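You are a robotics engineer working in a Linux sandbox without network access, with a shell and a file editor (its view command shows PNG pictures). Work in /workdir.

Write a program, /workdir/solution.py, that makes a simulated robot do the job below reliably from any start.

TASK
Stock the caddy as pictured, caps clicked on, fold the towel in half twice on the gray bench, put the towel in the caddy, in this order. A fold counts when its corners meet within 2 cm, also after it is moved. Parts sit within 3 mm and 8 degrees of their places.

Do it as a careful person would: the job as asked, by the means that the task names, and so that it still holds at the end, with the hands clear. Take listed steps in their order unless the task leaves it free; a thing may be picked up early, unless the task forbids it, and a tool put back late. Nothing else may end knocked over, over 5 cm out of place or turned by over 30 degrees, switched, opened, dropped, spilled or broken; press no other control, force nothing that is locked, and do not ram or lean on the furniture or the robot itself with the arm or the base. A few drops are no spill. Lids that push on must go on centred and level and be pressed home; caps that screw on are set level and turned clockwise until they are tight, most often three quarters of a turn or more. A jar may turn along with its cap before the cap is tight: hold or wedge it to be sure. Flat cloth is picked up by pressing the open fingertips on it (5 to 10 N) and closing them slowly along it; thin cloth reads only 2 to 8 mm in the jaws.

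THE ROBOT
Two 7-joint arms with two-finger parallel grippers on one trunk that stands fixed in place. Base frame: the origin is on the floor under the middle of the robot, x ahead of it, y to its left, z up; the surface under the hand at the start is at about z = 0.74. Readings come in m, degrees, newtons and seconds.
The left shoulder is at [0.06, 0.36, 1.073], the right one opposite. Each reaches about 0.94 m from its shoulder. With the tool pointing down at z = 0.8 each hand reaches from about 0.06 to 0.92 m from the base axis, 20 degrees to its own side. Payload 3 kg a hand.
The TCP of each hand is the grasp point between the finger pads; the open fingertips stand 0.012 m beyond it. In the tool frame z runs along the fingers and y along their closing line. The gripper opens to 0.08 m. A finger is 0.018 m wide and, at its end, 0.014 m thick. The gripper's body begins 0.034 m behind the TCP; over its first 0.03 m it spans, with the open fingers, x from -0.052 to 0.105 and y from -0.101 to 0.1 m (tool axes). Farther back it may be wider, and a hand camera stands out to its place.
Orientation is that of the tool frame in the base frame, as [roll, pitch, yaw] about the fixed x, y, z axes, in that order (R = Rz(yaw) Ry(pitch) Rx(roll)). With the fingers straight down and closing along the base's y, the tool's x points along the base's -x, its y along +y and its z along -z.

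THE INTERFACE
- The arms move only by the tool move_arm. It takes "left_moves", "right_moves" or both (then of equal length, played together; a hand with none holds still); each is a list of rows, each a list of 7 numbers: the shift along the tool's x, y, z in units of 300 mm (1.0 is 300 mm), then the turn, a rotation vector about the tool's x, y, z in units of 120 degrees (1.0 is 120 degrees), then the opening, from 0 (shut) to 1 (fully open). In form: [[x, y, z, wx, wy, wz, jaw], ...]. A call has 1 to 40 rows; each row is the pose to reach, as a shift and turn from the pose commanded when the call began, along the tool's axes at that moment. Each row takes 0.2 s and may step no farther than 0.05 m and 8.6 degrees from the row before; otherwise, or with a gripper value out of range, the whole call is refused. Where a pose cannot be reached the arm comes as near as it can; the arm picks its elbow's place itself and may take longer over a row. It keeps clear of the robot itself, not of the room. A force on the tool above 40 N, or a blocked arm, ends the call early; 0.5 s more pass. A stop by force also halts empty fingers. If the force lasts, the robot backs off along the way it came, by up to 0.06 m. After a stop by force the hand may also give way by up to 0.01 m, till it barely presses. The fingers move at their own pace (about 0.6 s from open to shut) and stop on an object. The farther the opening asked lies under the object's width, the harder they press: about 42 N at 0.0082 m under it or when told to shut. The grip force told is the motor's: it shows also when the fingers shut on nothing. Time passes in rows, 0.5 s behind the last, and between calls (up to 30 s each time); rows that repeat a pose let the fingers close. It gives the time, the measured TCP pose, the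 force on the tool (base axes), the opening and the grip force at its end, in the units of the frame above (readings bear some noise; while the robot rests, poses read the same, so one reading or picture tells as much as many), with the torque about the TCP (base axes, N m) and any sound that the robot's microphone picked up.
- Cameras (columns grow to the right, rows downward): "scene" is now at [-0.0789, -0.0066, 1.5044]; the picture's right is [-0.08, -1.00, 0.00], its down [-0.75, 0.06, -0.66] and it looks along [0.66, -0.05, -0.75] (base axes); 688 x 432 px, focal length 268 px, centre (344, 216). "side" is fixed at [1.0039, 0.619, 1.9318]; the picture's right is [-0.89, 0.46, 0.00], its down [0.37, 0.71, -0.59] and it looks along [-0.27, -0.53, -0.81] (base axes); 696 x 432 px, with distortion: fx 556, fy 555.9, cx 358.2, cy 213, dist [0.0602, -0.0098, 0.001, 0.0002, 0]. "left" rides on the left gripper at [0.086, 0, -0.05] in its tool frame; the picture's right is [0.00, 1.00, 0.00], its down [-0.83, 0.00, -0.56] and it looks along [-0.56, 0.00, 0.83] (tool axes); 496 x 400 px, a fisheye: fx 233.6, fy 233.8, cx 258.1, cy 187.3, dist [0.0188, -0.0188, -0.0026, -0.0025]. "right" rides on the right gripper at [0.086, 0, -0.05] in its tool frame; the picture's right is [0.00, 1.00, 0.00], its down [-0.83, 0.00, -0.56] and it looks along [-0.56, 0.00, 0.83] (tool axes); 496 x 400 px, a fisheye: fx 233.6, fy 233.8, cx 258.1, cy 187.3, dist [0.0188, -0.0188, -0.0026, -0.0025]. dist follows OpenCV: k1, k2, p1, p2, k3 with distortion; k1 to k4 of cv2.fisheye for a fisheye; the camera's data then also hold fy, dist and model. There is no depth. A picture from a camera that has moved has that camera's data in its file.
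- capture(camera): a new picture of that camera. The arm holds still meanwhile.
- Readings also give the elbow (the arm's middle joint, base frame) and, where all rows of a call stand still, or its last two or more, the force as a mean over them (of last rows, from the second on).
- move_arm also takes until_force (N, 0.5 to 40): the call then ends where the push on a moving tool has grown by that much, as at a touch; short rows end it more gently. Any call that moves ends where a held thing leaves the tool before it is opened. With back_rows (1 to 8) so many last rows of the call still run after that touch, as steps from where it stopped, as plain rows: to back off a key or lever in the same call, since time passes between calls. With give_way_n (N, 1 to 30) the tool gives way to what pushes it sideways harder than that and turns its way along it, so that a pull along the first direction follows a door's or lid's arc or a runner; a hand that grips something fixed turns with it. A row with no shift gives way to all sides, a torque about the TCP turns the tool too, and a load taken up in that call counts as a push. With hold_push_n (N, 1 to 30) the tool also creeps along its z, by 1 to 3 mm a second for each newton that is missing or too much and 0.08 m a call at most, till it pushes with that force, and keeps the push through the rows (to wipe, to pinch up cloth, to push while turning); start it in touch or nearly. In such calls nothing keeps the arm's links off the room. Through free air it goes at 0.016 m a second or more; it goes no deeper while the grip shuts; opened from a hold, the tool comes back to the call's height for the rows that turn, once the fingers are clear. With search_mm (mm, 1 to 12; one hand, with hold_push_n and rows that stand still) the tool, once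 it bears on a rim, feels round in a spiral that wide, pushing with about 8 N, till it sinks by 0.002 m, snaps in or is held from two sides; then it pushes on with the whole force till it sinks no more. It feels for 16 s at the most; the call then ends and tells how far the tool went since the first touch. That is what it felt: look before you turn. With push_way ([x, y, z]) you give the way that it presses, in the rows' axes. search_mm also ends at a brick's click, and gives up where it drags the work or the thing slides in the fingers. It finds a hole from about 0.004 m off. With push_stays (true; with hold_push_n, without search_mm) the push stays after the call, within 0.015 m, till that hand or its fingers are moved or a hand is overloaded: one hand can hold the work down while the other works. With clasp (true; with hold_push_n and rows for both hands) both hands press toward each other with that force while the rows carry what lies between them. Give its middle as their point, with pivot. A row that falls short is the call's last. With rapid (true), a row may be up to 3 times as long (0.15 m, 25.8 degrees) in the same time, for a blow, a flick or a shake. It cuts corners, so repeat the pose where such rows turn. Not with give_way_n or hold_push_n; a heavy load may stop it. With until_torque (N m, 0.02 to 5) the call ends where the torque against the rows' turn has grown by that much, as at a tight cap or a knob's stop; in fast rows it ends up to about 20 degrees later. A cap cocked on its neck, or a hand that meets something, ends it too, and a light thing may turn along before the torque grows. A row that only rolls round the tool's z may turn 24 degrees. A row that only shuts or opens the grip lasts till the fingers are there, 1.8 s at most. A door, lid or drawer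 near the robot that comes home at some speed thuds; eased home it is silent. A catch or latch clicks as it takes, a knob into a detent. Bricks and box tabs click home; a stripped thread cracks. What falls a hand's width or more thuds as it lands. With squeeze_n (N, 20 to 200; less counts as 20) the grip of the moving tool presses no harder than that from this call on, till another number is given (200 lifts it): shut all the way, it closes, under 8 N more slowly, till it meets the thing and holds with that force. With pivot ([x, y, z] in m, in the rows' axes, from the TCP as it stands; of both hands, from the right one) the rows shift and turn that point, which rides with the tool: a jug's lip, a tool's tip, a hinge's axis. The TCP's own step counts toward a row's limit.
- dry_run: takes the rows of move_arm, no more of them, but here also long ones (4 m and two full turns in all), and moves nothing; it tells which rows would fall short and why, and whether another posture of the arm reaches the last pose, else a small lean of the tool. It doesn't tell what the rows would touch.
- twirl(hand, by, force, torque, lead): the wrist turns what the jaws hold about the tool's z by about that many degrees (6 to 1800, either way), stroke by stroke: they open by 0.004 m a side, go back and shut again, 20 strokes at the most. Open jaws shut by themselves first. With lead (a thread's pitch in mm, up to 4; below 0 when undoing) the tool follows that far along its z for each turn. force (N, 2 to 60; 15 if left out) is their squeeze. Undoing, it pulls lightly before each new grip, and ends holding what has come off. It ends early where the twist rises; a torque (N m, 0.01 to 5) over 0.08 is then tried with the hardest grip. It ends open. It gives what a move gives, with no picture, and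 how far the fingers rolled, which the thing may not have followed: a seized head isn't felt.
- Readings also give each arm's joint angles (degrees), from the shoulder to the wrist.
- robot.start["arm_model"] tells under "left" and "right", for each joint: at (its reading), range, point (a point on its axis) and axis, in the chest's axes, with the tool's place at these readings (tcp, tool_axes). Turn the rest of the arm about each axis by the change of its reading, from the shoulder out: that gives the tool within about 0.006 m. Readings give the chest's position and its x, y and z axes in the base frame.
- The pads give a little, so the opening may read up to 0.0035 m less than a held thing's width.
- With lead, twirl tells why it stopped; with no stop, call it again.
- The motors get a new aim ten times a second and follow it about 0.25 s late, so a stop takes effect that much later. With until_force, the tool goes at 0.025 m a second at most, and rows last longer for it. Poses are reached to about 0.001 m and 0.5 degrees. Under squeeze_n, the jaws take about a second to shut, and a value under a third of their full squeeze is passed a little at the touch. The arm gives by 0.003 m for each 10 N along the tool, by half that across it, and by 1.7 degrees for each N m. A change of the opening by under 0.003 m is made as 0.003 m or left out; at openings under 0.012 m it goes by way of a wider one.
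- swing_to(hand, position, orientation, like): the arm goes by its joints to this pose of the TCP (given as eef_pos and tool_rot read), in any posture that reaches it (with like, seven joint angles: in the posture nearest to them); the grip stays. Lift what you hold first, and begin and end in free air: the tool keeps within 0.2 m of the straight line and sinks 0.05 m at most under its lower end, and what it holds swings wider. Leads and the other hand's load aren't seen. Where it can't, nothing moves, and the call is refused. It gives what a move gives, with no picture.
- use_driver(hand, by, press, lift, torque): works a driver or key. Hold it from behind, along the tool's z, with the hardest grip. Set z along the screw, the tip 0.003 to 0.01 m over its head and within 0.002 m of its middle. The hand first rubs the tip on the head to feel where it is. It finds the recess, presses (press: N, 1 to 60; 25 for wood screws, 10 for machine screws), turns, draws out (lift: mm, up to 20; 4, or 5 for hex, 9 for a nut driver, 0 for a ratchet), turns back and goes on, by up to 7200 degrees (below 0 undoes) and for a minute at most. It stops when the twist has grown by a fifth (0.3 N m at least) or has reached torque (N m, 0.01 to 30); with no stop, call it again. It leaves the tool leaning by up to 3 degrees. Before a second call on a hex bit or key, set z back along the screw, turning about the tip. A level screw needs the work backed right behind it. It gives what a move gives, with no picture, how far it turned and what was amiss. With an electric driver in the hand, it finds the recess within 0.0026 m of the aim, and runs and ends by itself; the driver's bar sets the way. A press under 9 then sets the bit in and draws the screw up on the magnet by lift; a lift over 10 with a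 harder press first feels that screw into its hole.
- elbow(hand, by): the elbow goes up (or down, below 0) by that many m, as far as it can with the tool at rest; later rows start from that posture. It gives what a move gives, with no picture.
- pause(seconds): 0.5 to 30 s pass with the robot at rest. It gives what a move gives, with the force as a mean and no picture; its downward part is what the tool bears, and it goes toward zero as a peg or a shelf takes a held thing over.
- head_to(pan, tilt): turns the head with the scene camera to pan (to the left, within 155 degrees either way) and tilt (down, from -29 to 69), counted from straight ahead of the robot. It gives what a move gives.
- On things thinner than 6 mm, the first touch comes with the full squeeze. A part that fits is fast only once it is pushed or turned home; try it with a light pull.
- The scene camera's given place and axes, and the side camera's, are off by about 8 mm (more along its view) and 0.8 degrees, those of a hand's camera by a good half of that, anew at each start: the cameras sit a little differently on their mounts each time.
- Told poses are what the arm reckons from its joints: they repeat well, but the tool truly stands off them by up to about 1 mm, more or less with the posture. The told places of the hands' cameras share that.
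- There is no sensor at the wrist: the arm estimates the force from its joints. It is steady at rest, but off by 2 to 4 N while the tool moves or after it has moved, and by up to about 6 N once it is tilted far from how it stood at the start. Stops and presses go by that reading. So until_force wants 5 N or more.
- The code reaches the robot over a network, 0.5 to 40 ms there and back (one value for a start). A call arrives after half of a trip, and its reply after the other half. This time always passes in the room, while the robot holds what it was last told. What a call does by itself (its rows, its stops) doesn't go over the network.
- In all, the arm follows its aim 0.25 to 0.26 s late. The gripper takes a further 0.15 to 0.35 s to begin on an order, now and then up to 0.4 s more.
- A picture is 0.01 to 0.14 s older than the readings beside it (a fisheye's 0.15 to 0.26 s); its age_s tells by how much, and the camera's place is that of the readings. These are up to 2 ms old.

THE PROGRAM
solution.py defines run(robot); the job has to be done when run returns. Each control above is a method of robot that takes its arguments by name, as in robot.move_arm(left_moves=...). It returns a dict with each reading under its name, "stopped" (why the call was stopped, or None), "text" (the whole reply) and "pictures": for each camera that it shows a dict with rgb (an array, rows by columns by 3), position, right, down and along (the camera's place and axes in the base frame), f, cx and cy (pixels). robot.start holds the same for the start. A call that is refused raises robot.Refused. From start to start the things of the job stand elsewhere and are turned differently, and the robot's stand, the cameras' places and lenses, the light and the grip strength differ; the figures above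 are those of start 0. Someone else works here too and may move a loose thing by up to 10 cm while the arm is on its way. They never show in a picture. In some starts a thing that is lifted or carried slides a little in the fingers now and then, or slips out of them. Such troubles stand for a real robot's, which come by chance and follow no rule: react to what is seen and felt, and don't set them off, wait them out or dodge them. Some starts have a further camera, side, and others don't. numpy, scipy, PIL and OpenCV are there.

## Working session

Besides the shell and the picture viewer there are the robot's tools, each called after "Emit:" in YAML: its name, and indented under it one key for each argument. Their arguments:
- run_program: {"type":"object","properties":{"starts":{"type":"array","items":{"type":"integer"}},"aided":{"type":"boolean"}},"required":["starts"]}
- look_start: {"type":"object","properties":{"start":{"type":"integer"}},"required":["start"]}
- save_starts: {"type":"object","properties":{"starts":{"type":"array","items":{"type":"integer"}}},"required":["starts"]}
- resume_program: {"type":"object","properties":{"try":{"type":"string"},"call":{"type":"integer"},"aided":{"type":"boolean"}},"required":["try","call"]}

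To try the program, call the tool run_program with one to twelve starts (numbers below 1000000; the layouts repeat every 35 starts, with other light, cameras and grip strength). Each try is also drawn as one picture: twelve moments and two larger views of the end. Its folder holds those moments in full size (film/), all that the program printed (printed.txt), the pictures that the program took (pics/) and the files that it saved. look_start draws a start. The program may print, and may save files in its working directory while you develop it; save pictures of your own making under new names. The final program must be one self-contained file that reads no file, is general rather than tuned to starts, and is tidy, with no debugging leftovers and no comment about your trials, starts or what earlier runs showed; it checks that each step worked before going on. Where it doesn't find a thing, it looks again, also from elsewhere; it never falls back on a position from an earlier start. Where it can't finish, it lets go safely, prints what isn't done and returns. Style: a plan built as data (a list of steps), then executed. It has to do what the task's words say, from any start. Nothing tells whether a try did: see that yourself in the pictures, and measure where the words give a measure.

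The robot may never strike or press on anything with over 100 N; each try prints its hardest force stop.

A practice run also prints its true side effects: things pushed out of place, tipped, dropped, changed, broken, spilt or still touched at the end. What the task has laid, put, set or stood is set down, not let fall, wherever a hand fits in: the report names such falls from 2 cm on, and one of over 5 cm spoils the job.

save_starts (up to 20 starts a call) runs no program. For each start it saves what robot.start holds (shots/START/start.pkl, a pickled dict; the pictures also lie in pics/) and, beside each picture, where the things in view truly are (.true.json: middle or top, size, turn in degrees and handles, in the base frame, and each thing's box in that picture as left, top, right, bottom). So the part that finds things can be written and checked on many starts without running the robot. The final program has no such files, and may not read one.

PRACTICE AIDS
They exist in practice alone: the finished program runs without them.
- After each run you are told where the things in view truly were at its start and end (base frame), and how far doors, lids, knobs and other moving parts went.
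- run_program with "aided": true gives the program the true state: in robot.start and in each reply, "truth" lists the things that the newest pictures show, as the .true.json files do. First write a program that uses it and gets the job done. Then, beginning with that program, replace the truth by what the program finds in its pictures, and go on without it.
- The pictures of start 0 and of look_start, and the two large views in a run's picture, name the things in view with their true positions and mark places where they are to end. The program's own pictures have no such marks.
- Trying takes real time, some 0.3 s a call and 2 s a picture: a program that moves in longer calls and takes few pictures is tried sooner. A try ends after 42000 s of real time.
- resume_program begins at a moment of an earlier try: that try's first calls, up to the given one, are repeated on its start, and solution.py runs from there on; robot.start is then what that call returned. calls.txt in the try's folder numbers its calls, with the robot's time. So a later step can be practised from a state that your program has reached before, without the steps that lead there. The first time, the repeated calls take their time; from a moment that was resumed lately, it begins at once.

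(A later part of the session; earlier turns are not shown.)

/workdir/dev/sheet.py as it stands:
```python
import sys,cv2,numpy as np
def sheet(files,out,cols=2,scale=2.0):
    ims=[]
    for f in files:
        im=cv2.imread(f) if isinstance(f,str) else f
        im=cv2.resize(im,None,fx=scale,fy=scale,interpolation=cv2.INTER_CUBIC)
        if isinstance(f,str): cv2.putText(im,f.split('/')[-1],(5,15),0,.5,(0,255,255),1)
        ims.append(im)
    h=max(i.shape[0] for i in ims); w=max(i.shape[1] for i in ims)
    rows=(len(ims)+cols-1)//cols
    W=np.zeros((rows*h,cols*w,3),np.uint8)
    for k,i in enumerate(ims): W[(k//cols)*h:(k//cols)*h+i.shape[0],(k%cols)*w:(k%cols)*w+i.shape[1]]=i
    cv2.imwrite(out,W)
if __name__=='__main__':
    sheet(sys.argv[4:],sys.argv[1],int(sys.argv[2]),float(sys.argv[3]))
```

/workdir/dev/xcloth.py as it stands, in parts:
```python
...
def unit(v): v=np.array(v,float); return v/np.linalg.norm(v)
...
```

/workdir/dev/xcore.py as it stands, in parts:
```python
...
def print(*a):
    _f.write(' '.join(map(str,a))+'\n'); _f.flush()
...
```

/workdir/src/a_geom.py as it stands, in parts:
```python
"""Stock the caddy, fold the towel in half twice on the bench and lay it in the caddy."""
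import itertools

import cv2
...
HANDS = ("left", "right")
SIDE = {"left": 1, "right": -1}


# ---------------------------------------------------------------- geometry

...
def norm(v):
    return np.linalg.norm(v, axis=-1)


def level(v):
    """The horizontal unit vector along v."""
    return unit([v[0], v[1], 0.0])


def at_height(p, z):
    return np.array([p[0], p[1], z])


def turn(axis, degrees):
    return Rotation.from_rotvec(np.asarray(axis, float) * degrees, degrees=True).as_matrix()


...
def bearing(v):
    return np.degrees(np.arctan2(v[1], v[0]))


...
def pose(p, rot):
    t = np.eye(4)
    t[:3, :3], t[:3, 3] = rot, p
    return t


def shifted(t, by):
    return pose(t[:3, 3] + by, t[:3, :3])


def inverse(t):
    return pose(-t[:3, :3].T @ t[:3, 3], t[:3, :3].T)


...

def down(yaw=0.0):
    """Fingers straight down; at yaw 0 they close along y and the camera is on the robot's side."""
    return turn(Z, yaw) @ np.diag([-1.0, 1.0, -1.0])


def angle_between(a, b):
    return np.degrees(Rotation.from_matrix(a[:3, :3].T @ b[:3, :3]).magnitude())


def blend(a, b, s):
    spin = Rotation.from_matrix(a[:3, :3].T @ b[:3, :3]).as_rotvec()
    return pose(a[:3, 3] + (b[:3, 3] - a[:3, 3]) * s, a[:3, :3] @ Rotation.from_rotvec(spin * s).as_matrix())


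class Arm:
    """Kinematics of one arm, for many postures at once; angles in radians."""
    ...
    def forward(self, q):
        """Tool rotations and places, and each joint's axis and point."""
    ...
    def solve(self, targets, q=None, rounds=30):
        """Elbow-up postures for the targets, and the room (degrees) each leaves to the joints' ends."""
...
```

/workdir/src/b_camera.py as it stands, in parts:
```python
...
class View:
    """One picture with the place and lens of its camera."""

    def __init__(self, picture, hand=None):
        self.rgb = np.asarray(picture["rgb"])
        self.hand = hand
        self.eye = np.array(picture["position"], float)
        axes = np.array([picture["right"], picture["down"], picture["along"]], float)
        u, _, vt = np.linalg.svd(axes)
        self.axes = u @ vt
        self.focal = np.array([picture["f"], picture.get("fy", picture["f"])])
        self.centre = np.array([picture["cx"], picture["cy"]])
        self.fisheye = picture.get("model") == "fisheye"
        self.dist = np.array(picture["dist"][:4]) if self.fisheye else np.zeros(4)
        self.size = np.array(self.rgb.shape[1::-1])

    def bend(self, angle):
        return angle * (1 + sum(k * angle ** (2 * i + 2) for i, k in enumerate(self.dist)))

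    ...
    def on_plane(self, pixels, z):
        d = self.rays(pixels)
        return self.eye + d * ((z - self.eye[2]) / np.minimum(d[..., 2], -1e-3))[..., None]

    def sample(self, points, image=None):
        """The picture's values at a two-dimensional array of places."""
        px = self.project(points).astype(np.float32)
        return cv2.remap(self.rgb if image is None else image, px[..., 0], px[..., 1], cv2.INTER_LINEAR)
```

View /workdir/dev/a.png

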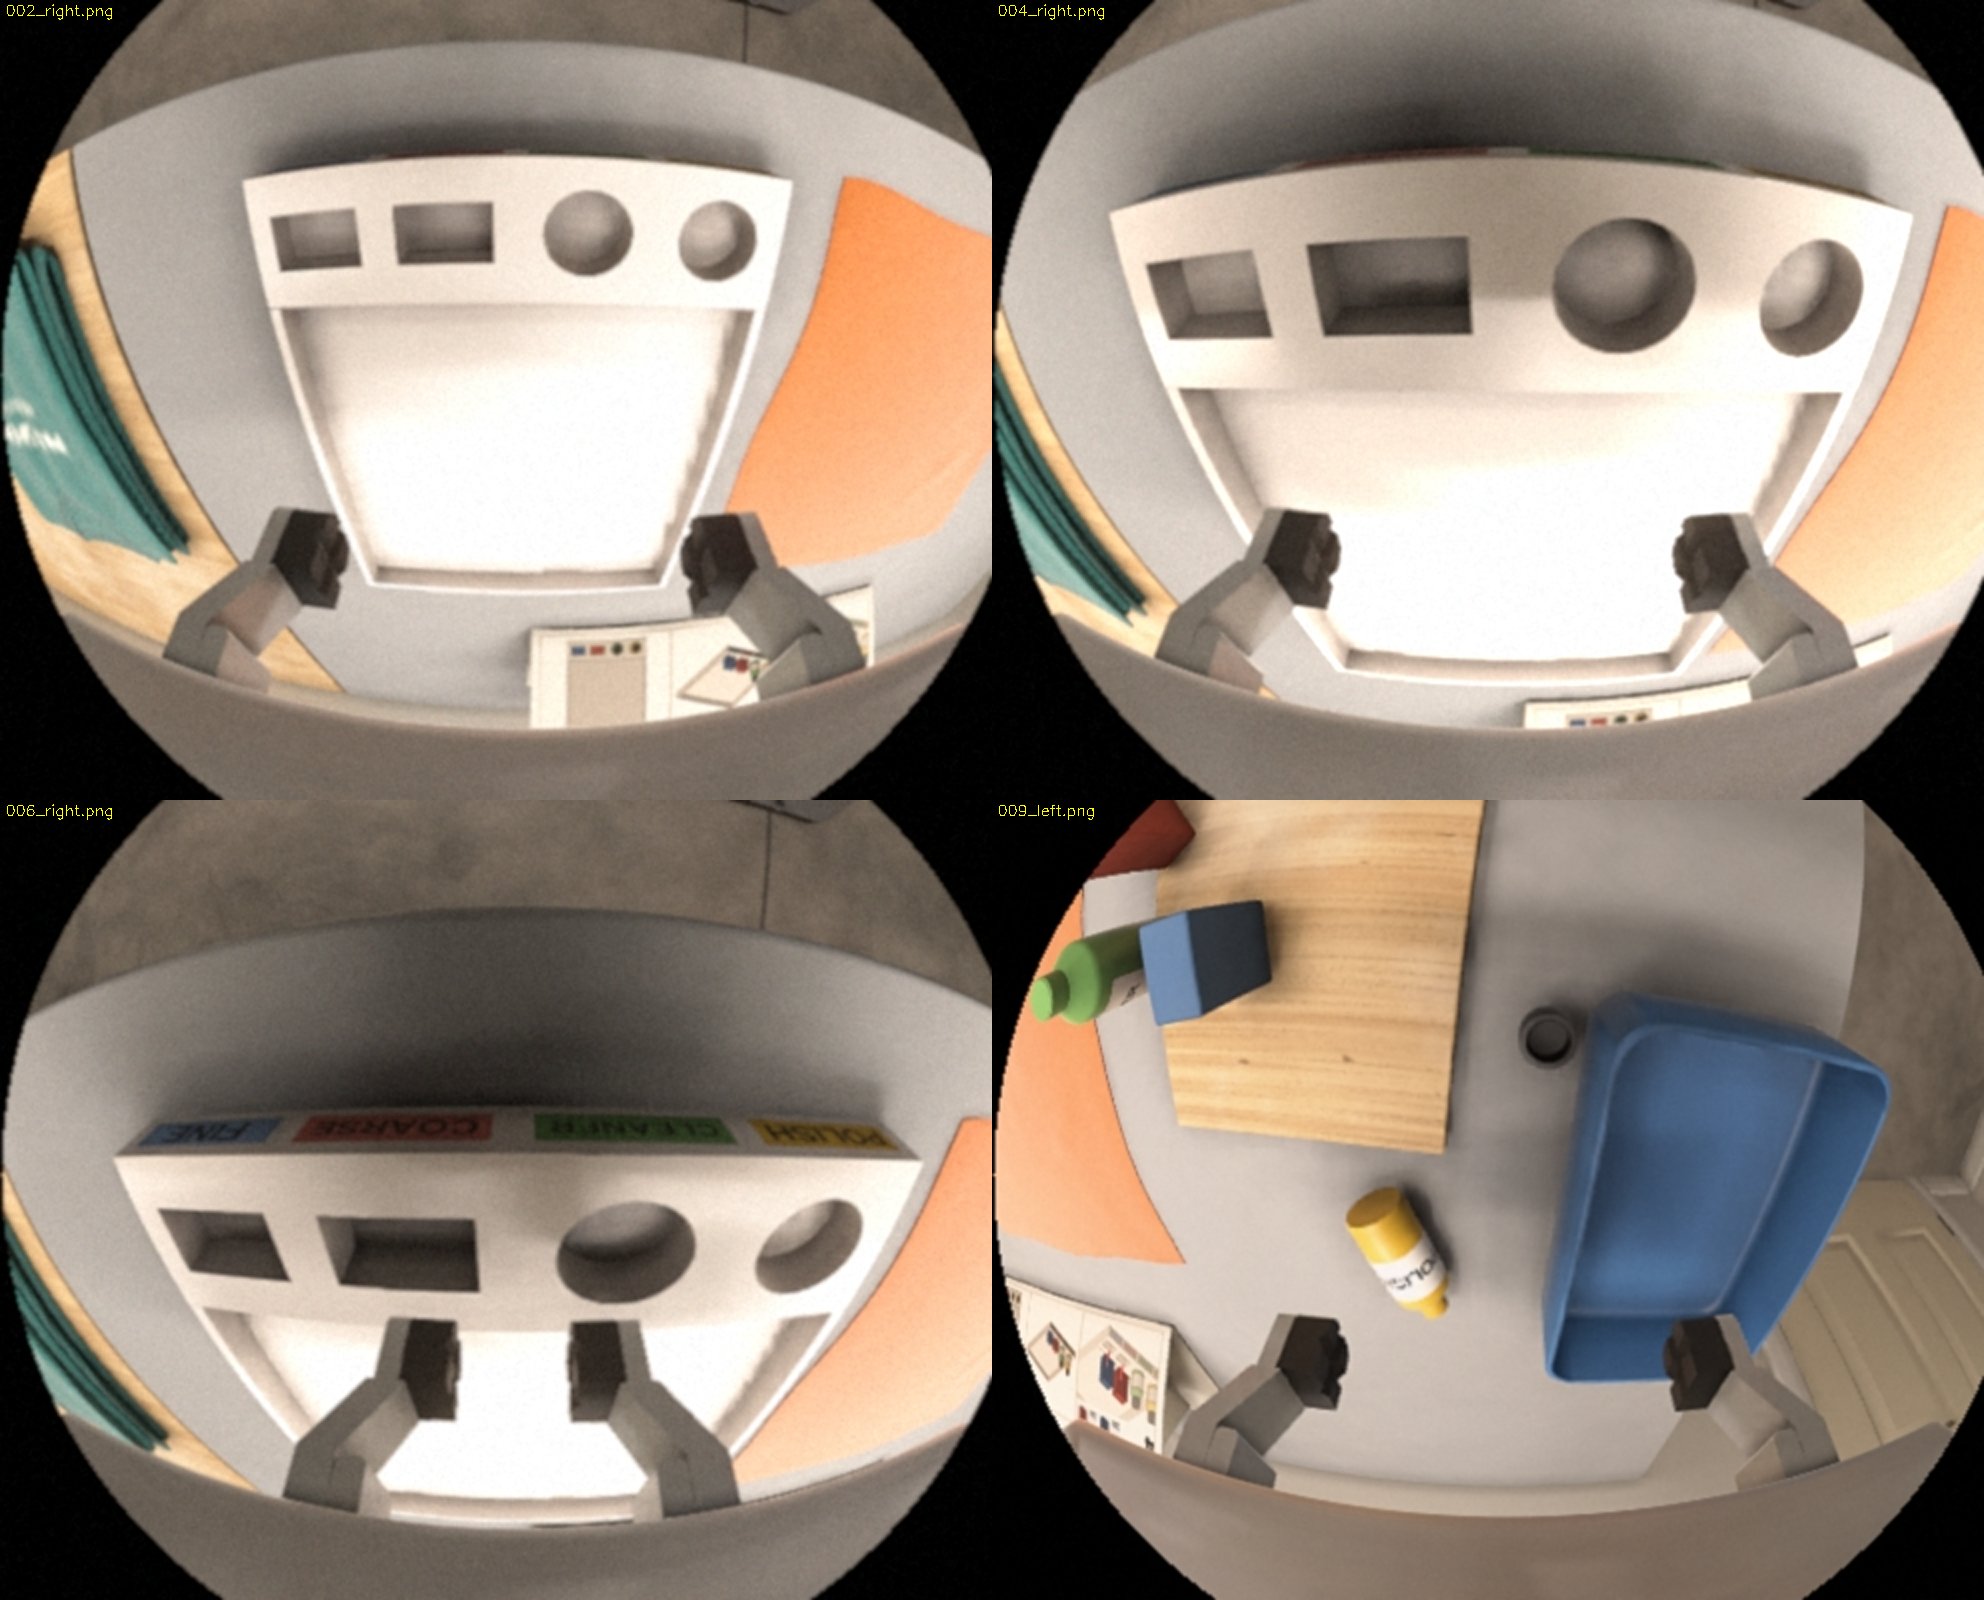

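```bash
cd /workdir && df -h . | tail -1; du -sh runs; cp solution.py dev/last_cloth_experiment.py
cat > src/c_motion.py <<'E'


# ---------------------------------------------------------------- motion

class Trouble(Exception):
    """A step cannot go on as planned."""


class Body:
    """Both arms, driven by poses in the base frame and openings in metres."""

    def __init__(self, robot):
        self.robot = robot
        self.reply = robot.start
        self.arms = {h: Arm(robot.start, h) for h in HANDS}
        self.jaw = {h: min(self.width(h), OPEN) for h in HANDS}
        self.mount = {h: np.zeros(6) for h in HANDS}

    def tcp(self, hand):
        rot = Rotation.from_euler("xyz", self.reply[hand + "_tool_rot"], degrees=True)
        return pose(self.reply[hand + "_eef_pos"], rot.as_matrix())

    def joints(self, hand):
        return np.radians(self.reply[hand + "_joint angles"])

    def width(self, hand):
        return self.reply[hand + "_gripper_width"]

    def force(self, hand):
        return np.array(self.reply[hand + "_force"])

    def play(self, paths, jaws, **options):
        """Runs one row for each pose; tells why it was stopped, if it was."""
        for first in range(0, len(jaws), 40):
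            part, moves = slice(first, first + 40), {}
            for hand, path in paths.items():
                steps = inverse(self.tcp(hand)) @ np.array(path[part])
                spins = Rotation.from_matrix(steps[:, :3, :3]).as_rotvec(degrees=True)
                grip = [self.jaw[hand] if j is None else j for j in jaws[part]]
                moves[hand + "_moves"] = np.column_stack([steps[:, :3, 3] / 0.3, spins / 120,
                                                          np.clip(grip, 0, OPEN) / OPEN]).tolist()
                self.jaw[hand] = grip[-1]
            self.reply = self.robot.move_arm(**moves, **options)
            if self.reply["stopped"]:
                break
        return self.reply["stopped"]

    def move(self, goals, jaw=None, step=0.04, rows=1, **options):
        """Takes each hand through its pose or poses, the hands in step."""
        legs = {h: [self.tcp(h), *np.reshape(g, (-1, 4, 4))] for h, g in goals.items()}
        paths = {h: [] for h in goals}
        for ends in zip(*(zip(leg, leg[1:]) for leg in legs.values())):
            count = max(max(norm(b[:3, 3] - a[:3, 3]) / step, angle_between(a, b) / 7.5, rows) for a, b in ends)
            for hand, (a, b) in zip(goals, ends):
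                paths[hand] += [blend(a, b, s) for s in np.linspace(0, 1, int(np.ceil(count)) + 1)[1:]]
        return self.play(paths, [jaw] * len(paths[hand]), **options)

    def shift(self, hands, by, **options):
        return self.move({h: shifted(self.tcp(h), by) for h in hands}, **options)

    def route(self, hand, goal, height):
        """Up to the height, across and down, turning the way that the joints would."""
        arm, start = self.arms[hand], self.tcp(hand)
        a, b = (at_height(t[:3, 3], max(t[2, 3], height)) for t in (start, goal))
        shares = np.linspace(0, 1, 7)
        rots = arm.forward(self.joints(hand) + shares[:, None] * (arm.solve(goal)[0] - self.joints(hand)))[0]
        rots[0], rots[-1] = start[:3, :3], goal[:3, :3]
        return [pose(a + (b - a) * s, rot) for s, rot in zip(shares, rots)] + [goal]

    def travel(self, goals, height=0.0, jaw=None):
        """A move through free air that has to arrive."""
        stopped = self.move({h: self.route(h, g, height) for h, g in goals.items()}, jaw, rows=0.001)
        if stopped:
            raise Trouble(stopped)
        for hand, goal in goals.items():
            if not self.is_at(hand, goal):
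                self.unwind(hand, goal)

    def is_at(self, hand, goal):
        return norm(self.tcp(hand)[:3, 3] - goal[:3, 3]) < 0.008 and angle_between(self.tcp(hand), goal) < 3

    def unwind(self, hand, goal):
        """Reaches the goal from above by a swing into an elbow-up posture."""
        self.shift([hand], Z * max(0.97 - self.tcp(hand)[2, 3], 0))
        high = shifted(goal, Z * max(0.97 - goal[2, 3], 0))
        try:
            self.reply = self.robot.swing_to(
                hand=hand, position=high[:3, 3].tolist(), like=np.degrees(self.arms[hand].solve(high)[0][0]).tolist(),
                orientation=Rotation.from_matrix(goal[:3, :3]).as_euler("xyz", degrees=True).tolist())
        except self.robot.Refused as refusal:
            raise Trouble(f"the {hand} hand cannot get there: {refusal}") from None
        if self.move({hand: goal}) or not self.is_at(hand, goal):
            raise Trouble(f"the {hand} hand fell short")

    def look(self, hand):
        view = View(self.robot.capture(camera=hand)["pictures"][hand], hand)
        view.tool, view.opening = self.tcp(hand), self.width(hand)
        return view.corrected(self.mount[hand])
E
python - <<'E'
import re
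s=open('/workdir/src/a_geom.py').read()
s=s.replace('import itertools\n','import copy\nimport itertools\n').replace('SIDE = {"left": 1, "right": -1}\n','SIDE = {"left": 1, "right": -1}\nBENCH = 0.74\nOPEN = 0.08\n')
open('/workdir/src/a_geom.py','w').write(s)
s=open('/workdir/src/b_camera.py').read()
s=s.replace('''    def bend(self''','''    def corrected(self, mount):
        """The same picture from a camera shifted (m) and turned (rad) along its own axes."""
        view = copy.copy(self)
        view.eye = self.eye + mount[:3] @ self.axes
        view.axes = Rotation.from_rotvec(mount[3:]).as_matrix() @ self.axes
        return view

    def bend(self''')
open('/workdir/src/b_camera.py','w').write(s)
E
cat > dev/spy.py <<'E'


# ---- dev harness
import pickle, time, traceback, os, builtins
np.set_printoptions(precision=4,suppress=True,linewidth=200)
_f=open('log.txt','w')
def log(*a):
    _f.write(' '.join(map(str,a))+'\n'); _f.flush()
def mm(v): return np.round(np.array(v)*1000,1).tolist()
def start_no():
    try: return int(os.getcwd().split('start')[-1].split('_')[0])
    except Exception: return -1
def _strip(r):
    r=dict(r)
    if r.get('pictures'): r['pictures']={k:{**{a:b for a,b in p.items() if a!='rgb'},'png':cv2.imencode('.png',np.asarray(p['rgb']))[1]} for k,p in r['pictures'].items()}
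    return r
class Spy:
    def __init__(s,robot):
        s.r=robot; s.start=robot.start; s.Refused=robot.Refused; s.calls=[('start',{},_strip(robot.start))]; s.truth=robot.start.get('truth')
    def __getattr__(s,name):
        def f(**kw):
            try: r=getattr(s.r,name)(**kw)
            except s.Refused as e:
                s.calls.append((name,kw,str(e))); log('  #%d REFUSED'%(len(s.calls)-1),name,str(e)[:200]); raise
            s.calls.append((name,kw,_strip(r)))
            if r.get('truth'): s.truth=r['truth']
            ex=[l for l in r['text'].split('\n') if l and not l.startswith(('time','left_','right_','chest','head','truth')) and 'joints allow' not in l] if name not in('capture',) else []
            if ex: log('  #%d t%.0f'%(len(s.calls)-1,r.get('time',0)),name,' | '.join(ex)[:260])
            return r
        return f
    def save(s): pickle.dump(s.calls,open('calls.pkl','wb'))
E
cat > dev/mk2.sh <<'E'
#!/bin/bash
# builds solution.py from src + dev harness + stdin (def trial(robot))
cd /workdir; cat src/*.py dev/spy.py > solution.py; cat >> solution.py
cat >> solution.py <<'F'
def run(robot):
    spy=Spy(robot); t=time.process_time()
    try: trial(spy)
    except Exception: log(traceback.format_exc()[-900:])
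    log('END calls',len(spy.calls),'cpu %.0f'%(time.process_time()-t)); spy.save()
F
python -c "import ast;ast.parse(open('/workdir/solution.py').read())"
E
chmod +x dev/mk2.sh; rm -rf src/__pycache__
dev/mk2.sh <<'E'
def trial(r):
    b=Body(r)
    T=r.capture(camera='scene')['truth']
    c=np.array([t for t in T if t['name']=='towel'][0]['centre'])
    P={'left':c+[-.04,.18,0],'right':c+[-.04,-.19,0]}
    az={h:bearing(P[h]-b.arms[h].base) for h in HANDS}
    for k,(a,z) in enumerate([(90,.96),(0,.90),(-90,.96),(-180,.90)]):
        b.travel({h:pose(at_height(P[h],z),down(az[h]+SIDE[h]*a)) for h in HANDS})
        for h in HANDS: b.look(h)
    for k,(p,a,q,a2) in enumerate([([.06,.33,0],-180,[-.10,-.33,0],90),([-.04,.33,0],0,[-.07,-.33,0],0)]):
        b.travel({'left':pose(at_height(c+p,.93),down(a)),'right':pose(at_height(c+q,.86-.03*k),down(a2))})
        for h in HANDS: b.look(h)
    caps={tuple(t['centre']) for cl in r.calls if isinstance(cl[2],dict) for t in cl[2].get('truth') or [] if 'cap' in t['name']}
    for k,p in enumerate(list(caps)[:2]):
        b.travel({'left':pose(at_height(p,.865),down(-90*k))},.87); b.look('left')
    g=pose([.36,.48,1.05],down(0))
    log(r.dry_run(left_moves=[[0,0,-.5,0,0,0,1],[-2,0,-.5,0,0,0,1]]))
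    b.unwind('left',g); log(b.reply['time'],b.reply['left_joint angles'])
E
```

```text
/dev/vda        252G  3.2G   78G   4% /
1.6G	runs
```

Emit:
run_program:
  starts: [40,41,42]
  aided: true

```text
start 40: the program ran to its end; ended at 39 s after 27 calls; force stops 0; side effects: none; picture: runs/038_start40/film.png
truly, at the start (base frame, m): polish bottle middle [0.563, 0.303, 0.758], turned 2.0 degrees; cleaner bottle middle [0.701, 0.112, 0.758], turned -89.0 degrees; red buffing block middle [0.475, 0.017, 0.753], turned 2.0 degrees; blue buffing block middle [0.668, 0.22, 0.752], turned 91.0 degrees; black bottle cap middle [0.412, 0.159, 0.76], turned 133.0 degrees; black bottle cap middle [0.541, 0.106, 0.76], turned 161.0 degrees; towel middle [0.567, -0.17, 0.741], its own corners [[0.393, 0.009, 0.741], [0.392, -0.333, 0.741], [0.733, -0.343, 0.741], [0.734, 0.001, 0.741]], 100% lying open; gray bench top [0.747, -0.17, 0.74], turned 90.0 degrees; caddy top [0.581, -0.5, 0.746], turned -90.0 degrees; caddy middle [0.552, -0.5, 0.752], turned -90.0 degrees; care goods board middle [0.515, 0.148, 0.746], turned -88.0 degrees
truly, at the end (base frame, m): polish bottle middle [0.563, 0.303, 0.758], turned 2.0 degrees; cleaner bottle middle [0.701, 0.112, 0.758], turned -89.0 degrees; red buffing block middle [0.475, 0.017, 0.753], turned 2.0 degrees; blue buffing block middle [0.668, 0.22, 0.752], turned 91.0 degrees; black bottle cap middle [0.412, 0.159, 0.76], turned 133.0 degrees; black bottle cap middle [0.541, 0.106, 0.76], turned 161.0 degrees; towel middle [0.567, -0.17, 0.741], its own corners [[0.393, 0.009, 0.741], [0.392, -0.333, 0.741], [0.733, -0.343, 0.741], [0.734, 0.001, 0.741]], 100% lying open; gray bench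 top [0.747, -0.17, 0.74], turned 90.0 degrees; caddy top [0.581, -0.5, 0.746], turned -90.0 degrees; caddy middle [0.552, -0.5, 0.752], turned -90.0 degrees

start 41: the program ran to its end; ended at 37 s after 27 calls; force stops 0; side effects: none; picture: runs/038_start41/film.png
truly, at the start (base frame, m): polish bottle middle [0.532, 0.162, 0.795], turned 10.0 degrees; cleaner bottle middle [0.602, 0.245, 0.758], turned -10.0 degrees; red buffing block middle [0.353, 0.044, 0.782], turned 90.0 degrees; blue buffing block middle [0.445, 0.093, 0.782], turned 37.0 degrees; black bottle cap middle [0.368, 0.193, 0.753], turned -4.0 degrees; black bottle cap middle [0.366, 0.103, 0.76], turned 134.0 degrees; towel middle [0.517, -0.22, 0.741], its own corners [[0.343, -0.041, 0.741], [0.342, -0.383, 0.741], [0.683, -0.393, 0.741], [0.684, -0.049, 0.741]], 100% lying open; gray bench top [0.697, -0.22, 0.74], turned 90.0 degrees; caddy top [0.531, -0.55, 0.746], turned -90.0 degrees; care goods board middle [0.471, 0.101, 0.746], turned -90.0 degrees; caddy middle [0.502, -0.55, 0.752], turned -90.0 degrees
truly, at the end (base frame, m): polish bottle middle [0.532, 0.162, 0.795], turned 10.0 degrees; cleaner bottle middle [0.602, 0.245, 0.758], turned -10.0 degrees; red buffing block middle [0.353, 0.044, 0.782], turned 90.0 degrees; blue buffing block middle [0.445, 0.093, 0.782], turned 37.0 degrees; black bottle cap middle [0.368, 0.193, 0.753], turned -4.0 degrees; black bottle cap middle [0.366, 0.103, 0.76], turned 134.0 degrees; towel middle [0.517, -0.22, 0.741], its own corners [[0.343, -0.041, 0.741], [0.342, -0.383, 0.741], [0.683, -0.393, 0.741], [0.684, -0.049, 0.741]], 100% lying open; gray bench top [0.697, -0.22, 0.74], turned 90.0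 degrees; caddy top [0.531, -0.55, 0.746], turned -90.0 degrees; caddy middle [0.502, -0.55, 0.752], turned -90.0 degrees

start 42: the program ran to its end; ended at 38 s after 27 calls; force stops 0; side effects: none; picture: runs/038_start42/film.png
truly, at the start (base frame, m): polish bottle middle [0.765, 0.229, 0.758], turned -84.0 degrees; cleaner bottle middle [0.506, 0.042, 0.759], turned -174.0 degrees; red buffing block middle [0.547, 0.279, 0.782], turned -12.0 degrees; blue buffing block middle [0.692, 0.15, 0.782], turned 30.0 degrees; black bottle cap middle [0.529, 0.202, 0.76], turned 133.0 degrees; black bottle cap middle [0.478, 0.325, 0.748], turned 108.0 degrees; towel middle [0.617, -0.12, 0.741], its own corners [[0.443, 0.059, 0.741], [0.442, -0.283, 0.741], [0.783, -0.293, 0.741], [0.784, 0.051, 0.741]], 100% lying open; gray bench top [0.797, -0.12, 0.74], turned 90.0 degrees; caddy top [0.631, -0.45, 0.746], turned -90.0 degrees; caddy middle [0.602, -0.45, 0.752], turned -90.0 degrees; care goods board middle [0.583, 0.205, 0.746], turned -84.0 degrees; towel tub middle [0.792, 0.415, 0.77], turned -90.0 degrees
truly, at the end (base frame, m): polish bottle middle [0.765, 0.229, 0.758], turned -84.0 degrees; cleaner bottle middle [0.506, 0.042, 0.759], turned -174.0 degrees; red buffing block middle [0.547, 0.279, 0.782], turned -12.0 degrees; blue buffing block middle [0.692, 0.15, 0.782], turned 30.0 degrees; black bottle cap middle [0.529, 0.202, 0.76], turned 133.0 degrees; black bottle cap middle [0.478, 0.325, 0.748], turned 108.0 degrees; towel middle [0.617, -0.12, 0.741], its own corners [[0.443, 0.059, 0.741], [0.442, -0.283, 0.741], [0.783, -0.293, 0.741], [0.784, 0.051, 0.741]], 100% lying open; gray bench top [0.797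, -0.12, 0.74], turned 90.0 degrees; caddy top [0.631, -0.45, 0.746], turned -90.0 degrees; caddy middle [0.602, -0.45, 0.752], turned -90.0 degrees
```

```bash
cd /workdir; cat runs/038_start40/log.txt | cut -c1-900; ls runs/038_start40 runs/038_start40/pics | tr '\n' ' '; cat runs/038_start40/calls.txt | cut -c1-100 | tail -8; python dev/sheet.py dev/a.png 4 1.0 $(ls runs/038_start41/pics/*_{left,right}.png | grep -v /000)
```

```text
  #24 t0 dry_run left hand would fall short: row 2 (row 2: the arm is stretched; short by 0.222 m and 0.0 degrees; no clear posture reaches the last pose from here)
{'stopped': None, 'text': 'left hand would fall short: row 2 (row 2: the arm is stretched; short by 0.222 m and 0.0 degrees; no clear posture reaches the last pose from here)', 'left hand would fall short': 'row 2 (row 2: the arm is stretched; short by 0.222 m and 0.0 degrees; no clear posture reaches the last pose from here)', 'truth': [{'name': 'polish bottle', 'centre': [0.563, 0.303, 0.758], 'size': [0.036, 0.036, 0.087], 'yaw': 2.0, 'tilt': 90, 'foot_top_z': [0.733, 0.782]}, {'name': 'cleaner bottle', 'centre': [0.701, 0.112, 0.758], 'size': [0.036, 0.036, 0.087], 'yaw': -89.0, 'tilt': 90, 'foot_top_z': [0.732, 0.783]}, {'name': 'red buffing block', 'centre': [0.475, 0.017, 0.753], 'size': [0.04, 0.025, 0.06], 'yaw': 2.0, 'tilt': 88, 'foot_top_z': [0.74, 0.767]}, {'name': 'blue buffing block', 'centre': [0.668, 0.22, 0.752], 'size': [0.04, 0.025, 0.06], 'yaw': 91.0, 'tilt': 90, 'foo
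39.0 [-21.7, -40.1, 0.0, 158.7, 0.1, 61.5, -21.8]
END calls 28 cpu 1
runs/038_start40: calls.pkl calls.txt film film.png log.txt pics printed.txt solution.py  runs/038_start40/pics: 000_left.json 000_left.png 000_right.json 000_right.png 000_scene.json 000_scene.png 000_side.json 000_side.png 001_scene.json 001_scene.png 003_left.json 003_left.png 004_right.json 004_right.png 007_left.json 007_left.png 008_right.json 008_right.png 010_left.json 010_left.png 011_right.json 011_right.png 014_left.json 014_left.png 015_right.json 015_right.png 017_left.json 017_left.png 018_right.json 018_right.png 021_left.json 021_left.png 022_right.json 022_right.png 024_left.json 024_left.png 027_left.json 027_left.png 20 30.9 s move_arm
21 30.9 s capture
22 35.0 s move_arm
23 35.0 s capture
24 35.0 s dry_run
25 36.1 s move_arm
26 38.3 s swing_to
27 39.0 s move_arm
```

View /workdir/dev/a.png

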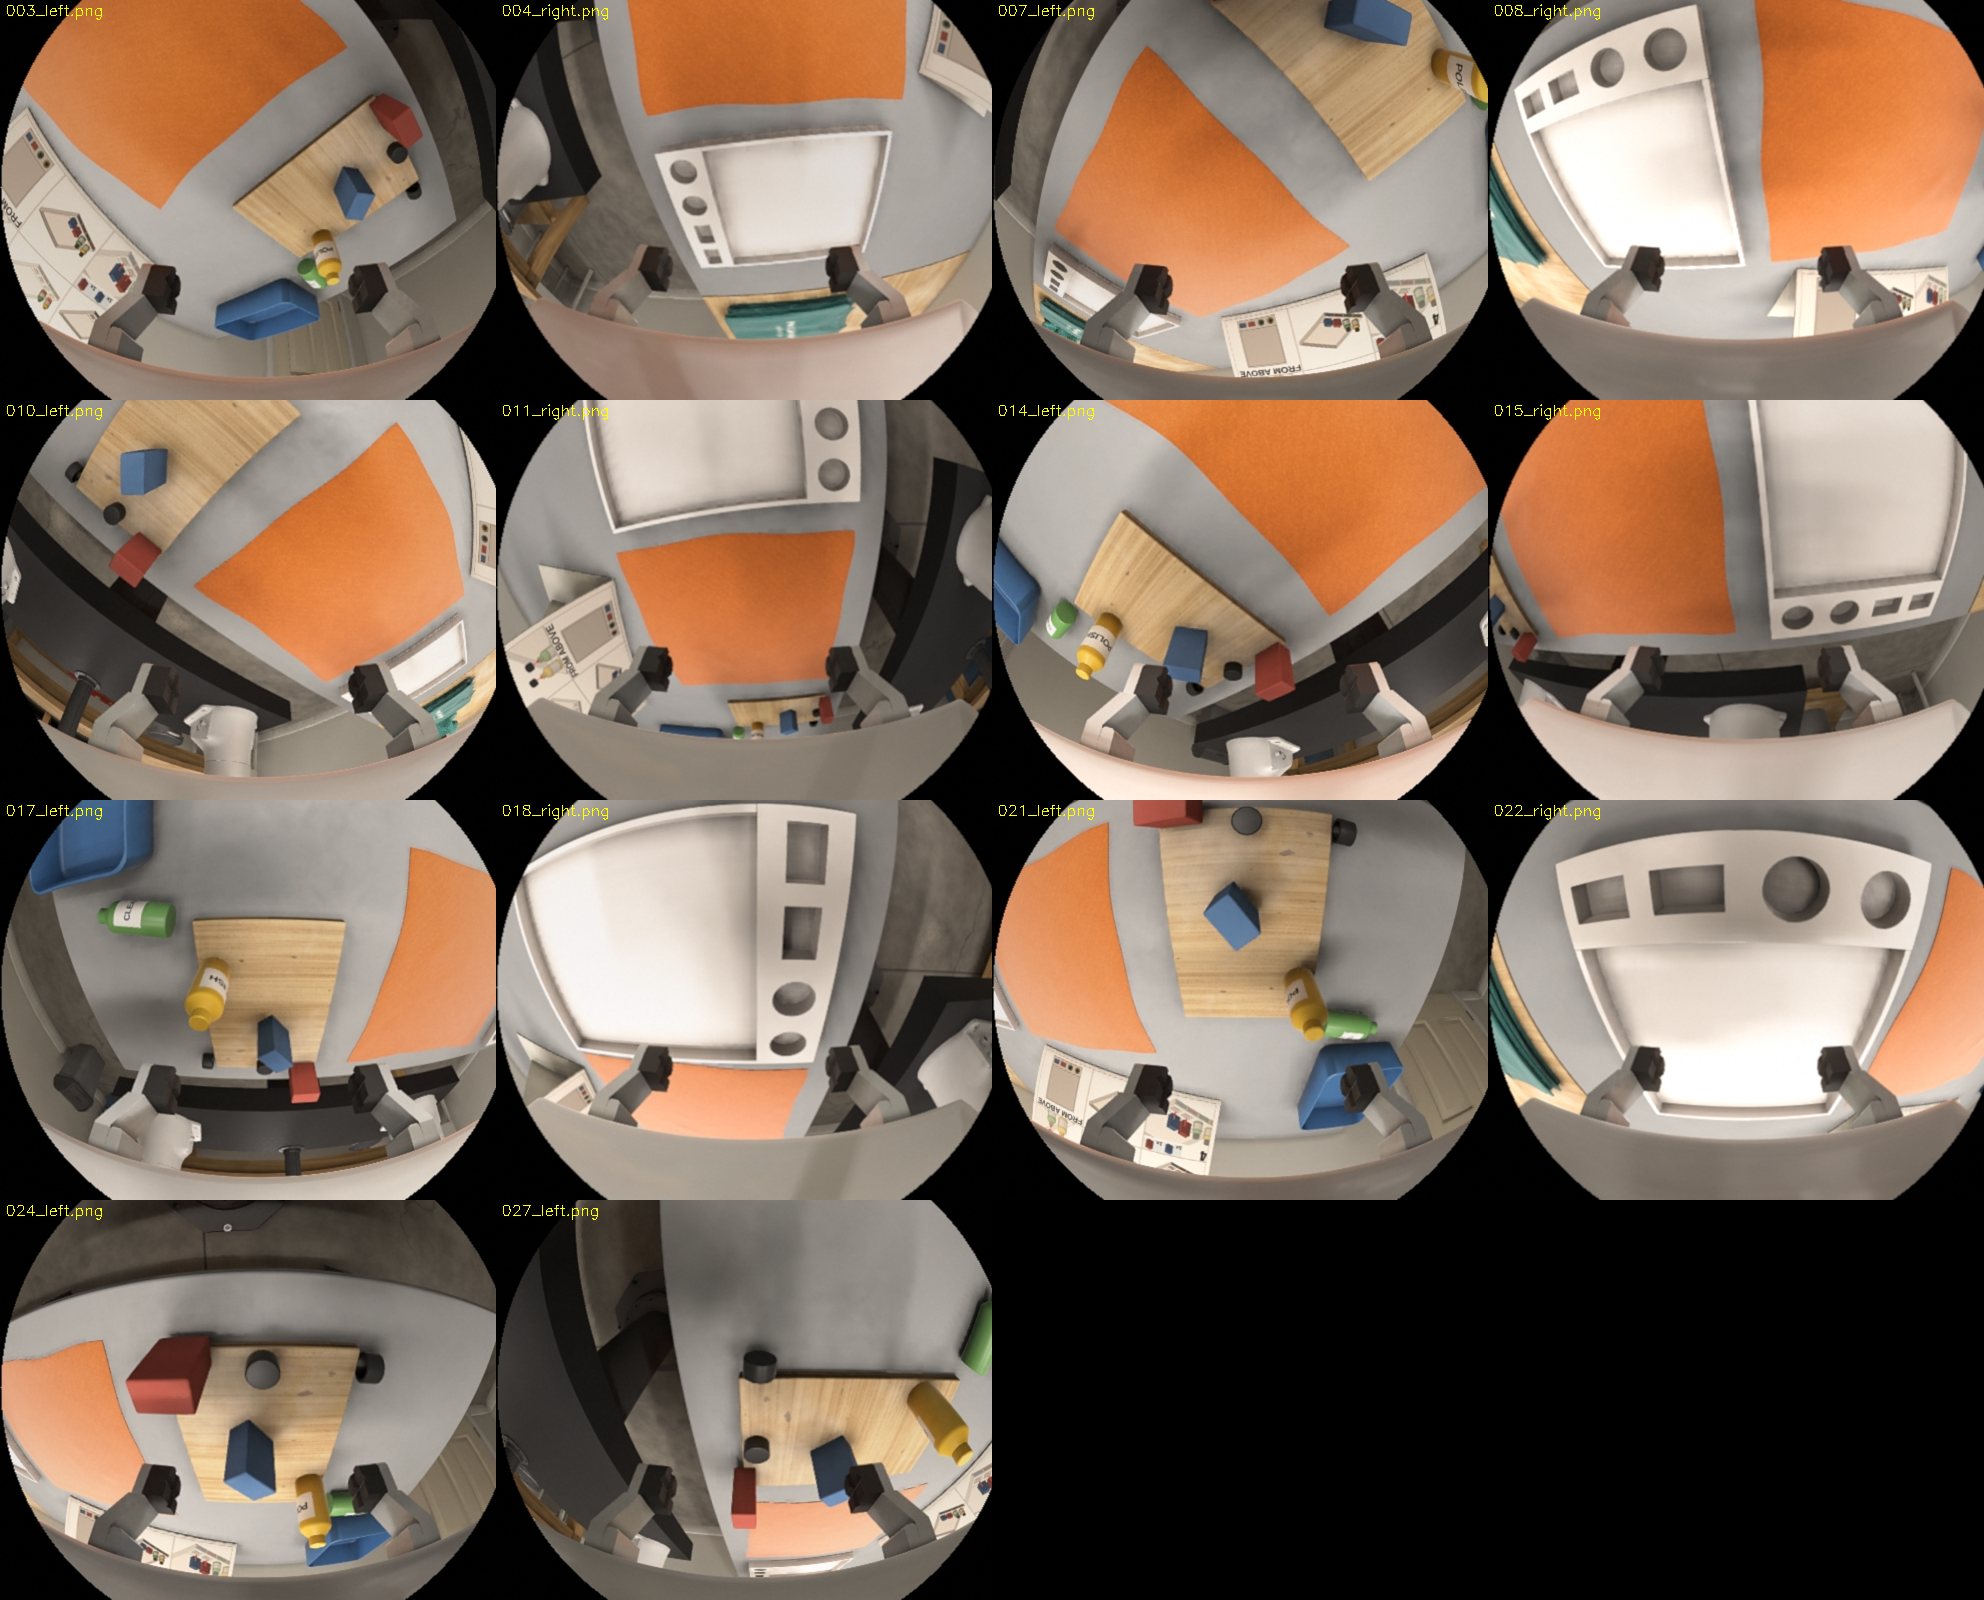

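```bash
cd /workdir && cat > dev/lib.py <<'E'
import sys,json,glob,pickle,os,time
sys.path.insert(0,'/workdir/dev')
exec(compile(''.join(open(f).read() for f in sorted(glob.glob('/workdir/src/*.py'))),'/workdir/dev/all.py','exec'))
open('/workdir/dev/all.py','w').write(''.join(open(f).read() for f in sorted(glob.glob('/workdir/src/*.py'))))
from sheet import sheet
np.set_printoptions(precision=4,suppress=True,linewidth=200)
def mm(v): return np.round(np.array(v)*1000,1).tolist()
def load(f):
    d=json.load(open(f[:-4]+'.json')); d['rgb']=cv2.imread(f)[...,::-1].copy(); return View(d)
def top(v,c,u,z,half=(.2,.2),res=.001):
    "rectified: picture up = u"
    e=np.cross(u,Z); a=np.arange(half[0],-half[0],-res); b=np.arange(-half[1],half[1],res)
    P=at_height(c,z)+a[:,None,None]*u+b[None,:,None]*e
    return v.sample(P)[...,::-1].copy()
def runs(*tags): return [r for t in tags for r in sorted(glob.glob('/workdir/runs/%s*'%t),key=lambda r:int(r.split('start')[-1]))]
def calls(run):
    C=pickle.load(open(run+'/calls.pkl','rb'))
    for n,kw,r in C:
        if isinstance(r,dict):
            for p in (r.get('pictures') or {}).values(): p['rgb']=cv2.imdecode(p['png'],1)
    return C
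def views(run):
    "all hand views of a run (with .no, .truth) and the calls"
    C=calls(run); out=[]; last=C[0][2]
    for i,(n,kw,r) in enumerate(C):
        if not isinstance(r,dict): continue
        if 'left_eef_pos' in r: last=r
        if n=='capture' and kw['camera'] in HANDS:
            h=kw['camera']
            T=pose(last[h+'_eef_pos'],Rotation.from_euler('xyz',last[h+'_tool_rot'],degrees=True).as_matrix())
            v=View(r['pictures'][h],h,T,last[h+'_gripper_width']); v.no=i; v.truth=r.get('truth'); out.append(v)
    return out,C
def truths(C):
    seen={}
    for n,kw,r in C:
        if isinstance(r,dict):
            for t in r.get('truth') or []:
                if 'centre' in t: seen.setdefault((t['name'],tuple(np.round(t['centre'],2)) if 'cap' in t['name'] else 0),t)
    return list(seen.values())
E
python - <<'E'
s=open('/workdir/src/b_camera.py').read()
s=s.replace("def __init__(self, picture, hand=None):","def __init__(self, picture, hand=None, tool=None, opening=None):").replace("self.hand = hand\n","self.hand, self.tool, self.opening = hand, tool, opening\n")
open('/workdir/src/b_camera.py','w').write(s)
s=open('/workdir/src/c_motion.py').read()
s=s.replace('''        view = View(self.robot.capture(camera=hand)["pictures"][hand], hand)
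        view.tool, view.opening = self.tcp(hand), self.width(hand)
        return view.corrected(self.mount[hand])''','''        picture = self.robot.capture(camera=hand)["pictures"][hand]
        return View(picture, hand, self.tcp(hand), self.width(hand)).corrected(self.mount[hand])''')
open('/workdir/src/c_motion.py','w').write(s)
E
cat > dev/t_cal.py <<'E'
exec(open('/workdir/dev/lib.py').read())
from scipy.spatial import cKDTree
def towel_mask(v):
    h=cv2.cvtColor(cv2.GaussianBlur(v.rgb,(0,0),1),cv2.COLOR_RGB2HSV); m=((h[...,0]>4)&(h[...,0]<15)&(h[...,1]>90)&(h[...,2]>50)).astype(np.uint8)
    m=cv2.morphologyEx(m,cv2.MORPH_OPEN,np.ones((5,5)))
    return max(cv2.findContours(m,0,1)[0],key=cv2.contourArea)[:,0].astype(float)
def edge(v):
    c=towel_mask(v); s=ndimage.gaussian_filter1d(c,2.5,axis=0,mode='wrap'); t=unit(np.roll(s,-1,0)-np.roll(s,1,0)+1e-9); n=np.c_[-t[:,1],t[:,0]]
    k=np.arange(-5,5.01,.25); P=(s[:,None]+n[:,None]*k[:,None]).astype(np.float32)
    L=cv2.remap(v.rgb.astype(np.float32),P[...,0],P[...,1],cv2.INTER_LINEAR,borderValue=0)
    L=ndimage.uniform_filter1d(L,3,axis=0,mode='wrap')
    f=L[...,0]-L[...,2]; a=f[:,:6].mean(1); b=f[:,-6:].mean(1)
    g=np.clip((f-b[:,None])/(a-b+1e-6)[:,None],-.1,1.1); d=k[0]+g[:,:-1].sum(1)*.25
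    out=L[:,-6:].mean(1); ok=(a-b>.6*a)&(a>40)&(out.min(1)>.45*L[:,:6,0].mean(1))&(abs(d)<3)
    px=s+n*d[:,None]
    ok&=(px[:,1]<245)&(px[:,1]>8)&(norm(px-v.centre)<225)
    return px[ok],n[ok]
def cal(V,free=7):
    E=[edge(v) for v in V]; m=np.zeros(10)
    def pts(m):
        o=[]
        for v,(p,n) in zip(V,E):
            w=v.corrected(m[:6]); w.focal=v.focal*(1+m[7]); w.centre=v.centre+m[8:10]*200
            o.append(w.on_plane(p+n*m[6]*200,.742)[:,:2])
        return o
    for it,lim in enumerate([.03,.02,.008,.004,.003,.003]):
        P=pts(m); N=[]; S=[]
        for v,(p,n) in zip(V,E):
            w=v.corrected(m[:6]); a=w.on_plane(p,.742); t=unit(w.on_plane(p+np.c_[n[:,1],-n[:,0]],.742)-a)[:,:2]; nn=np.c_[t[:,1],-t[:,0]]; N.append(nn); S.append(abs(((w.on_plane(p+n,.742)-a)[:,:2]*nn).sum(1)))
        pairs=[]
        for i,j in itertools.permutations(range(len(V)),2):
            d,k=cKDTree(P[j]).query(P[i]); ok=(d<lim)&((N[i]*N[j][k]).sum(1)>.9); a=np.nonzero(ok)[0]; pairs.append((i,j,a,k[a]))
        def res(x):
            mm_=np.r_[x,np.zeros(10-free)]; Q=pts(mm_)
            return np.concatenate([((Q[i][a]-Q[j][b])*N[j][b]).sum(1)/np.hypot(S[i][a],S[j][b]) for i,j,a,b in pairs]+[x/.008*3])
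        r=optimize.least_squares(res,m[:free],loss='soft_l1',f_scale=.4,x_scale=.001); m[:free]=r.x
    return m,np.median(abs(r.fun)),len(r.fun),pts(m)
if __name__=='__main__':
  for R in runs(*sys.argv[1:]):
    V,C=views(R); tw=[t for t in truths(C) if t['name']=='towel'][0]
    for h in HANDS:
        for sel,free in((slice(0,4),6),(slice(0,4),7),(slice(0,6),7),(slice(0,6),10)):
            m,e,n,P=cal([v for v in V if v.hand==h][sel],free); P=np.vstack(P)
            print(R[-3:],h[0],free,mm(m[:3]),np.degrees(m[3:6]).round(2),(m[6:]*[200,100,200,200]).round(2),'res %.2f'%e,n)
E
python dev/t_cal.py 038
```

```text
t40 l 6 [-0.5, 0.4, 2.5] [-0.11 -0.04  0.01] [0. 0. 0. 0.] res 0.13 3189
t40 l 7 [-0.4, 0.3, 2.2] [-0.08 -0.03  0.  ] [-0.2  0.   0.   0. ] res 0.13 3189
t40 l 7 [-0.4, 0.8, 0.4] [-0.08 -0.05  0.09] [-0.21  0.    0.    0.  ] res 0.12 6375
t40 l 10 [-0.4, 1.0, -0.2] [ 0.05 -0.05  0.08] [-0.16  0.15  0.02  0.6 ] res 0.11 6378
t40 r 6 [-1.6, -4.9, 4.2] [ 0.7  -0.11 -0.68] [0. 0. 0. 0.] res 0.09 3789
t40 r 7 [-2.9, -4.2, 2.6] [ 0.66 -0.57 -0.06] [-0.53  0.    0.    0.  ] res 0.07 3791Traceback (most recent call last):
  File "/workdir/dev/t_cal.py", line 43, in <module>
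    m,e,n,P=cal([v for v in V if v.hand==h][sel],free); P=np.vstack(P)
            ~~~^^^^^^^^^^^^^^^^^^^^^^^^^^^^^^^^^^^^^^^
  File "/workdir/dev/t_cal.py", line 32, in cal
    d,k=cKDTree(P[j]).query(P[i]); ok=(d<lim)&((N[i]*N[j][k]).sum(1)>.9); a=np.nonzero(ok)[0]; pairs.append((i,j,a,k[a]))
                                                     ~~~~^^^
IndexError: index 0 is out of bounds for axis 0 with size 0
```

```bash
cd /workdir && python - <<'E'
s=open('/workdir/src/a_geom.py').read()
s=s.replace('''def down(yaw=0.0):
    """Fingers straight down; at yaw 0 they close along y and the camera is on the robot's side."""
    return turn(Z, yaw) @ np.diag([-1.0, 1.0, -1.0])''','''def down(yaw=0.0, tilt=0.0):
    """Fingers down. At yaw 0 they close along y, the camera on the robot's side; tilt raises the camera."""
    return turn(Z, yaw) @ np.diag([-1.0, 1.0, -1.0]) @ turn(Y, tilt)''')
open('/workdir/src/a_geom.py','w').write(s)
s=open('/workdir/src/c_motion.py').read()
a=s.index('    def route(self'); b=s.index('    def is_at(')
s=s[:a]+'''    def route(self, hand, goal, height):
        """Up to the height, across and down, turning the way that the joints would."""
        arm, start, now = self.arms[hand], self.tcp(hand), self.joints(hand)
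        a, b = (at_height(t[:3, 3], max(t[2, 3], height)) for t in (start, goal))
        shares = np.linspace(0, 1, 4)
        rots = arm.forward(now + shares[:, None] * (arm.solve(goal)[0] - now))[0]
        rots[0], rots[-1] = start[:3, :3], goal[:3, :3]
        return [pose(a + (b - a) * s, rot) for s, rot in zip(shares, rots)] + [goal]

    def travel(self, goals, height=0.0, jaw=None):
        """A move through free air that has to arrive."""
        stopped = self.move({h: self.route(h, g, height) for h, g in goals.items()}, jaw)
        if stopped:
            raise Trouble(stopped)
        for hand, goal in goals.items():
            if not self.is_at(hand, goal):
                self.unwind(hand, goal)

'''+s[b:]
s+='''
    def gaze(self, hand, target, rot, distance):
        """The pose that has the target well in view, drawn toward the shoulder where it is out of reach."""
        arm = self.arms[hand]
        goal = pose(target - rot @ (GAZE * distance + CAMERA), rot)
        options = np.array([shifted(goal, level(arm.base - target) * back) for back in np.arange(0, 0.3, 0.02)])
        return options[np.argmax(arm.solve(options)[1] > 3)]
'''
s=s.replace('class Trouble','''CAMERA = np.array([0.086, 0.0, -0.05])
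GAZE = np.array([-0.44, 0.0, 0.9])


class Trouble''',1)
open('/workdir/src/c_motion.py','w').write(s)
E
dev/mk2.sh <<'E'
def trial(r):
    b=Body(r)
    T=r.capture(camera='scene')['truth']
    c=np.array([t for t in T if t['name']=='towel'][0]['centre'])
    S=[((-.04,.31),(-.04,-.03),0,15,.29),((-.02,.31),(-.02,-.03),90,20,.29),((.0,.29),(0,-.05),175,25,.29),
       ((-.06,.12),(-.08,-.25),170,0,.23),((.0,.12),(0,-.25),85,10,.24),((-.08,.14),(-.08,-.25),0,0,.23)]
    for l,q,yaw,tilt,d in S:
        b.travel({h:b.gaze(h,c+[*p,0],down(-SIDE[h]*yaw,tilt),d) for h,p in zip(HANDS,(l,q))})
        for h in HANDS: b.look(h)
    b.travel({'right':b.gaze('right',c+[-.14,-.33,.024],down(20,15),.15)}); b.look('right')
    G={(t['name'],tuple(t['centre'])):t for cl in r.calls if isinstance(cl[2],dict) for t in cl[2].get('truth') or [] if 'centre' in t}
    caps=[np.array(k[1]) for k in G if 'cap' in k[0]][:2]
    for k,p in enumerate(caps):
        b.travel({'left':b.gaze('left',p,down(-45*k,5),.19)},.87); b.look('left')
    p=np.array([k[1] for k in G if ('polish','cleaner')[start_no()%2] in k[0]][0])
    b.travel({'left':b.gaze('left',at_height(p,.76),down(-100,5),.19)},.87); b.look('left')
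E
```

```text
(no output)
```

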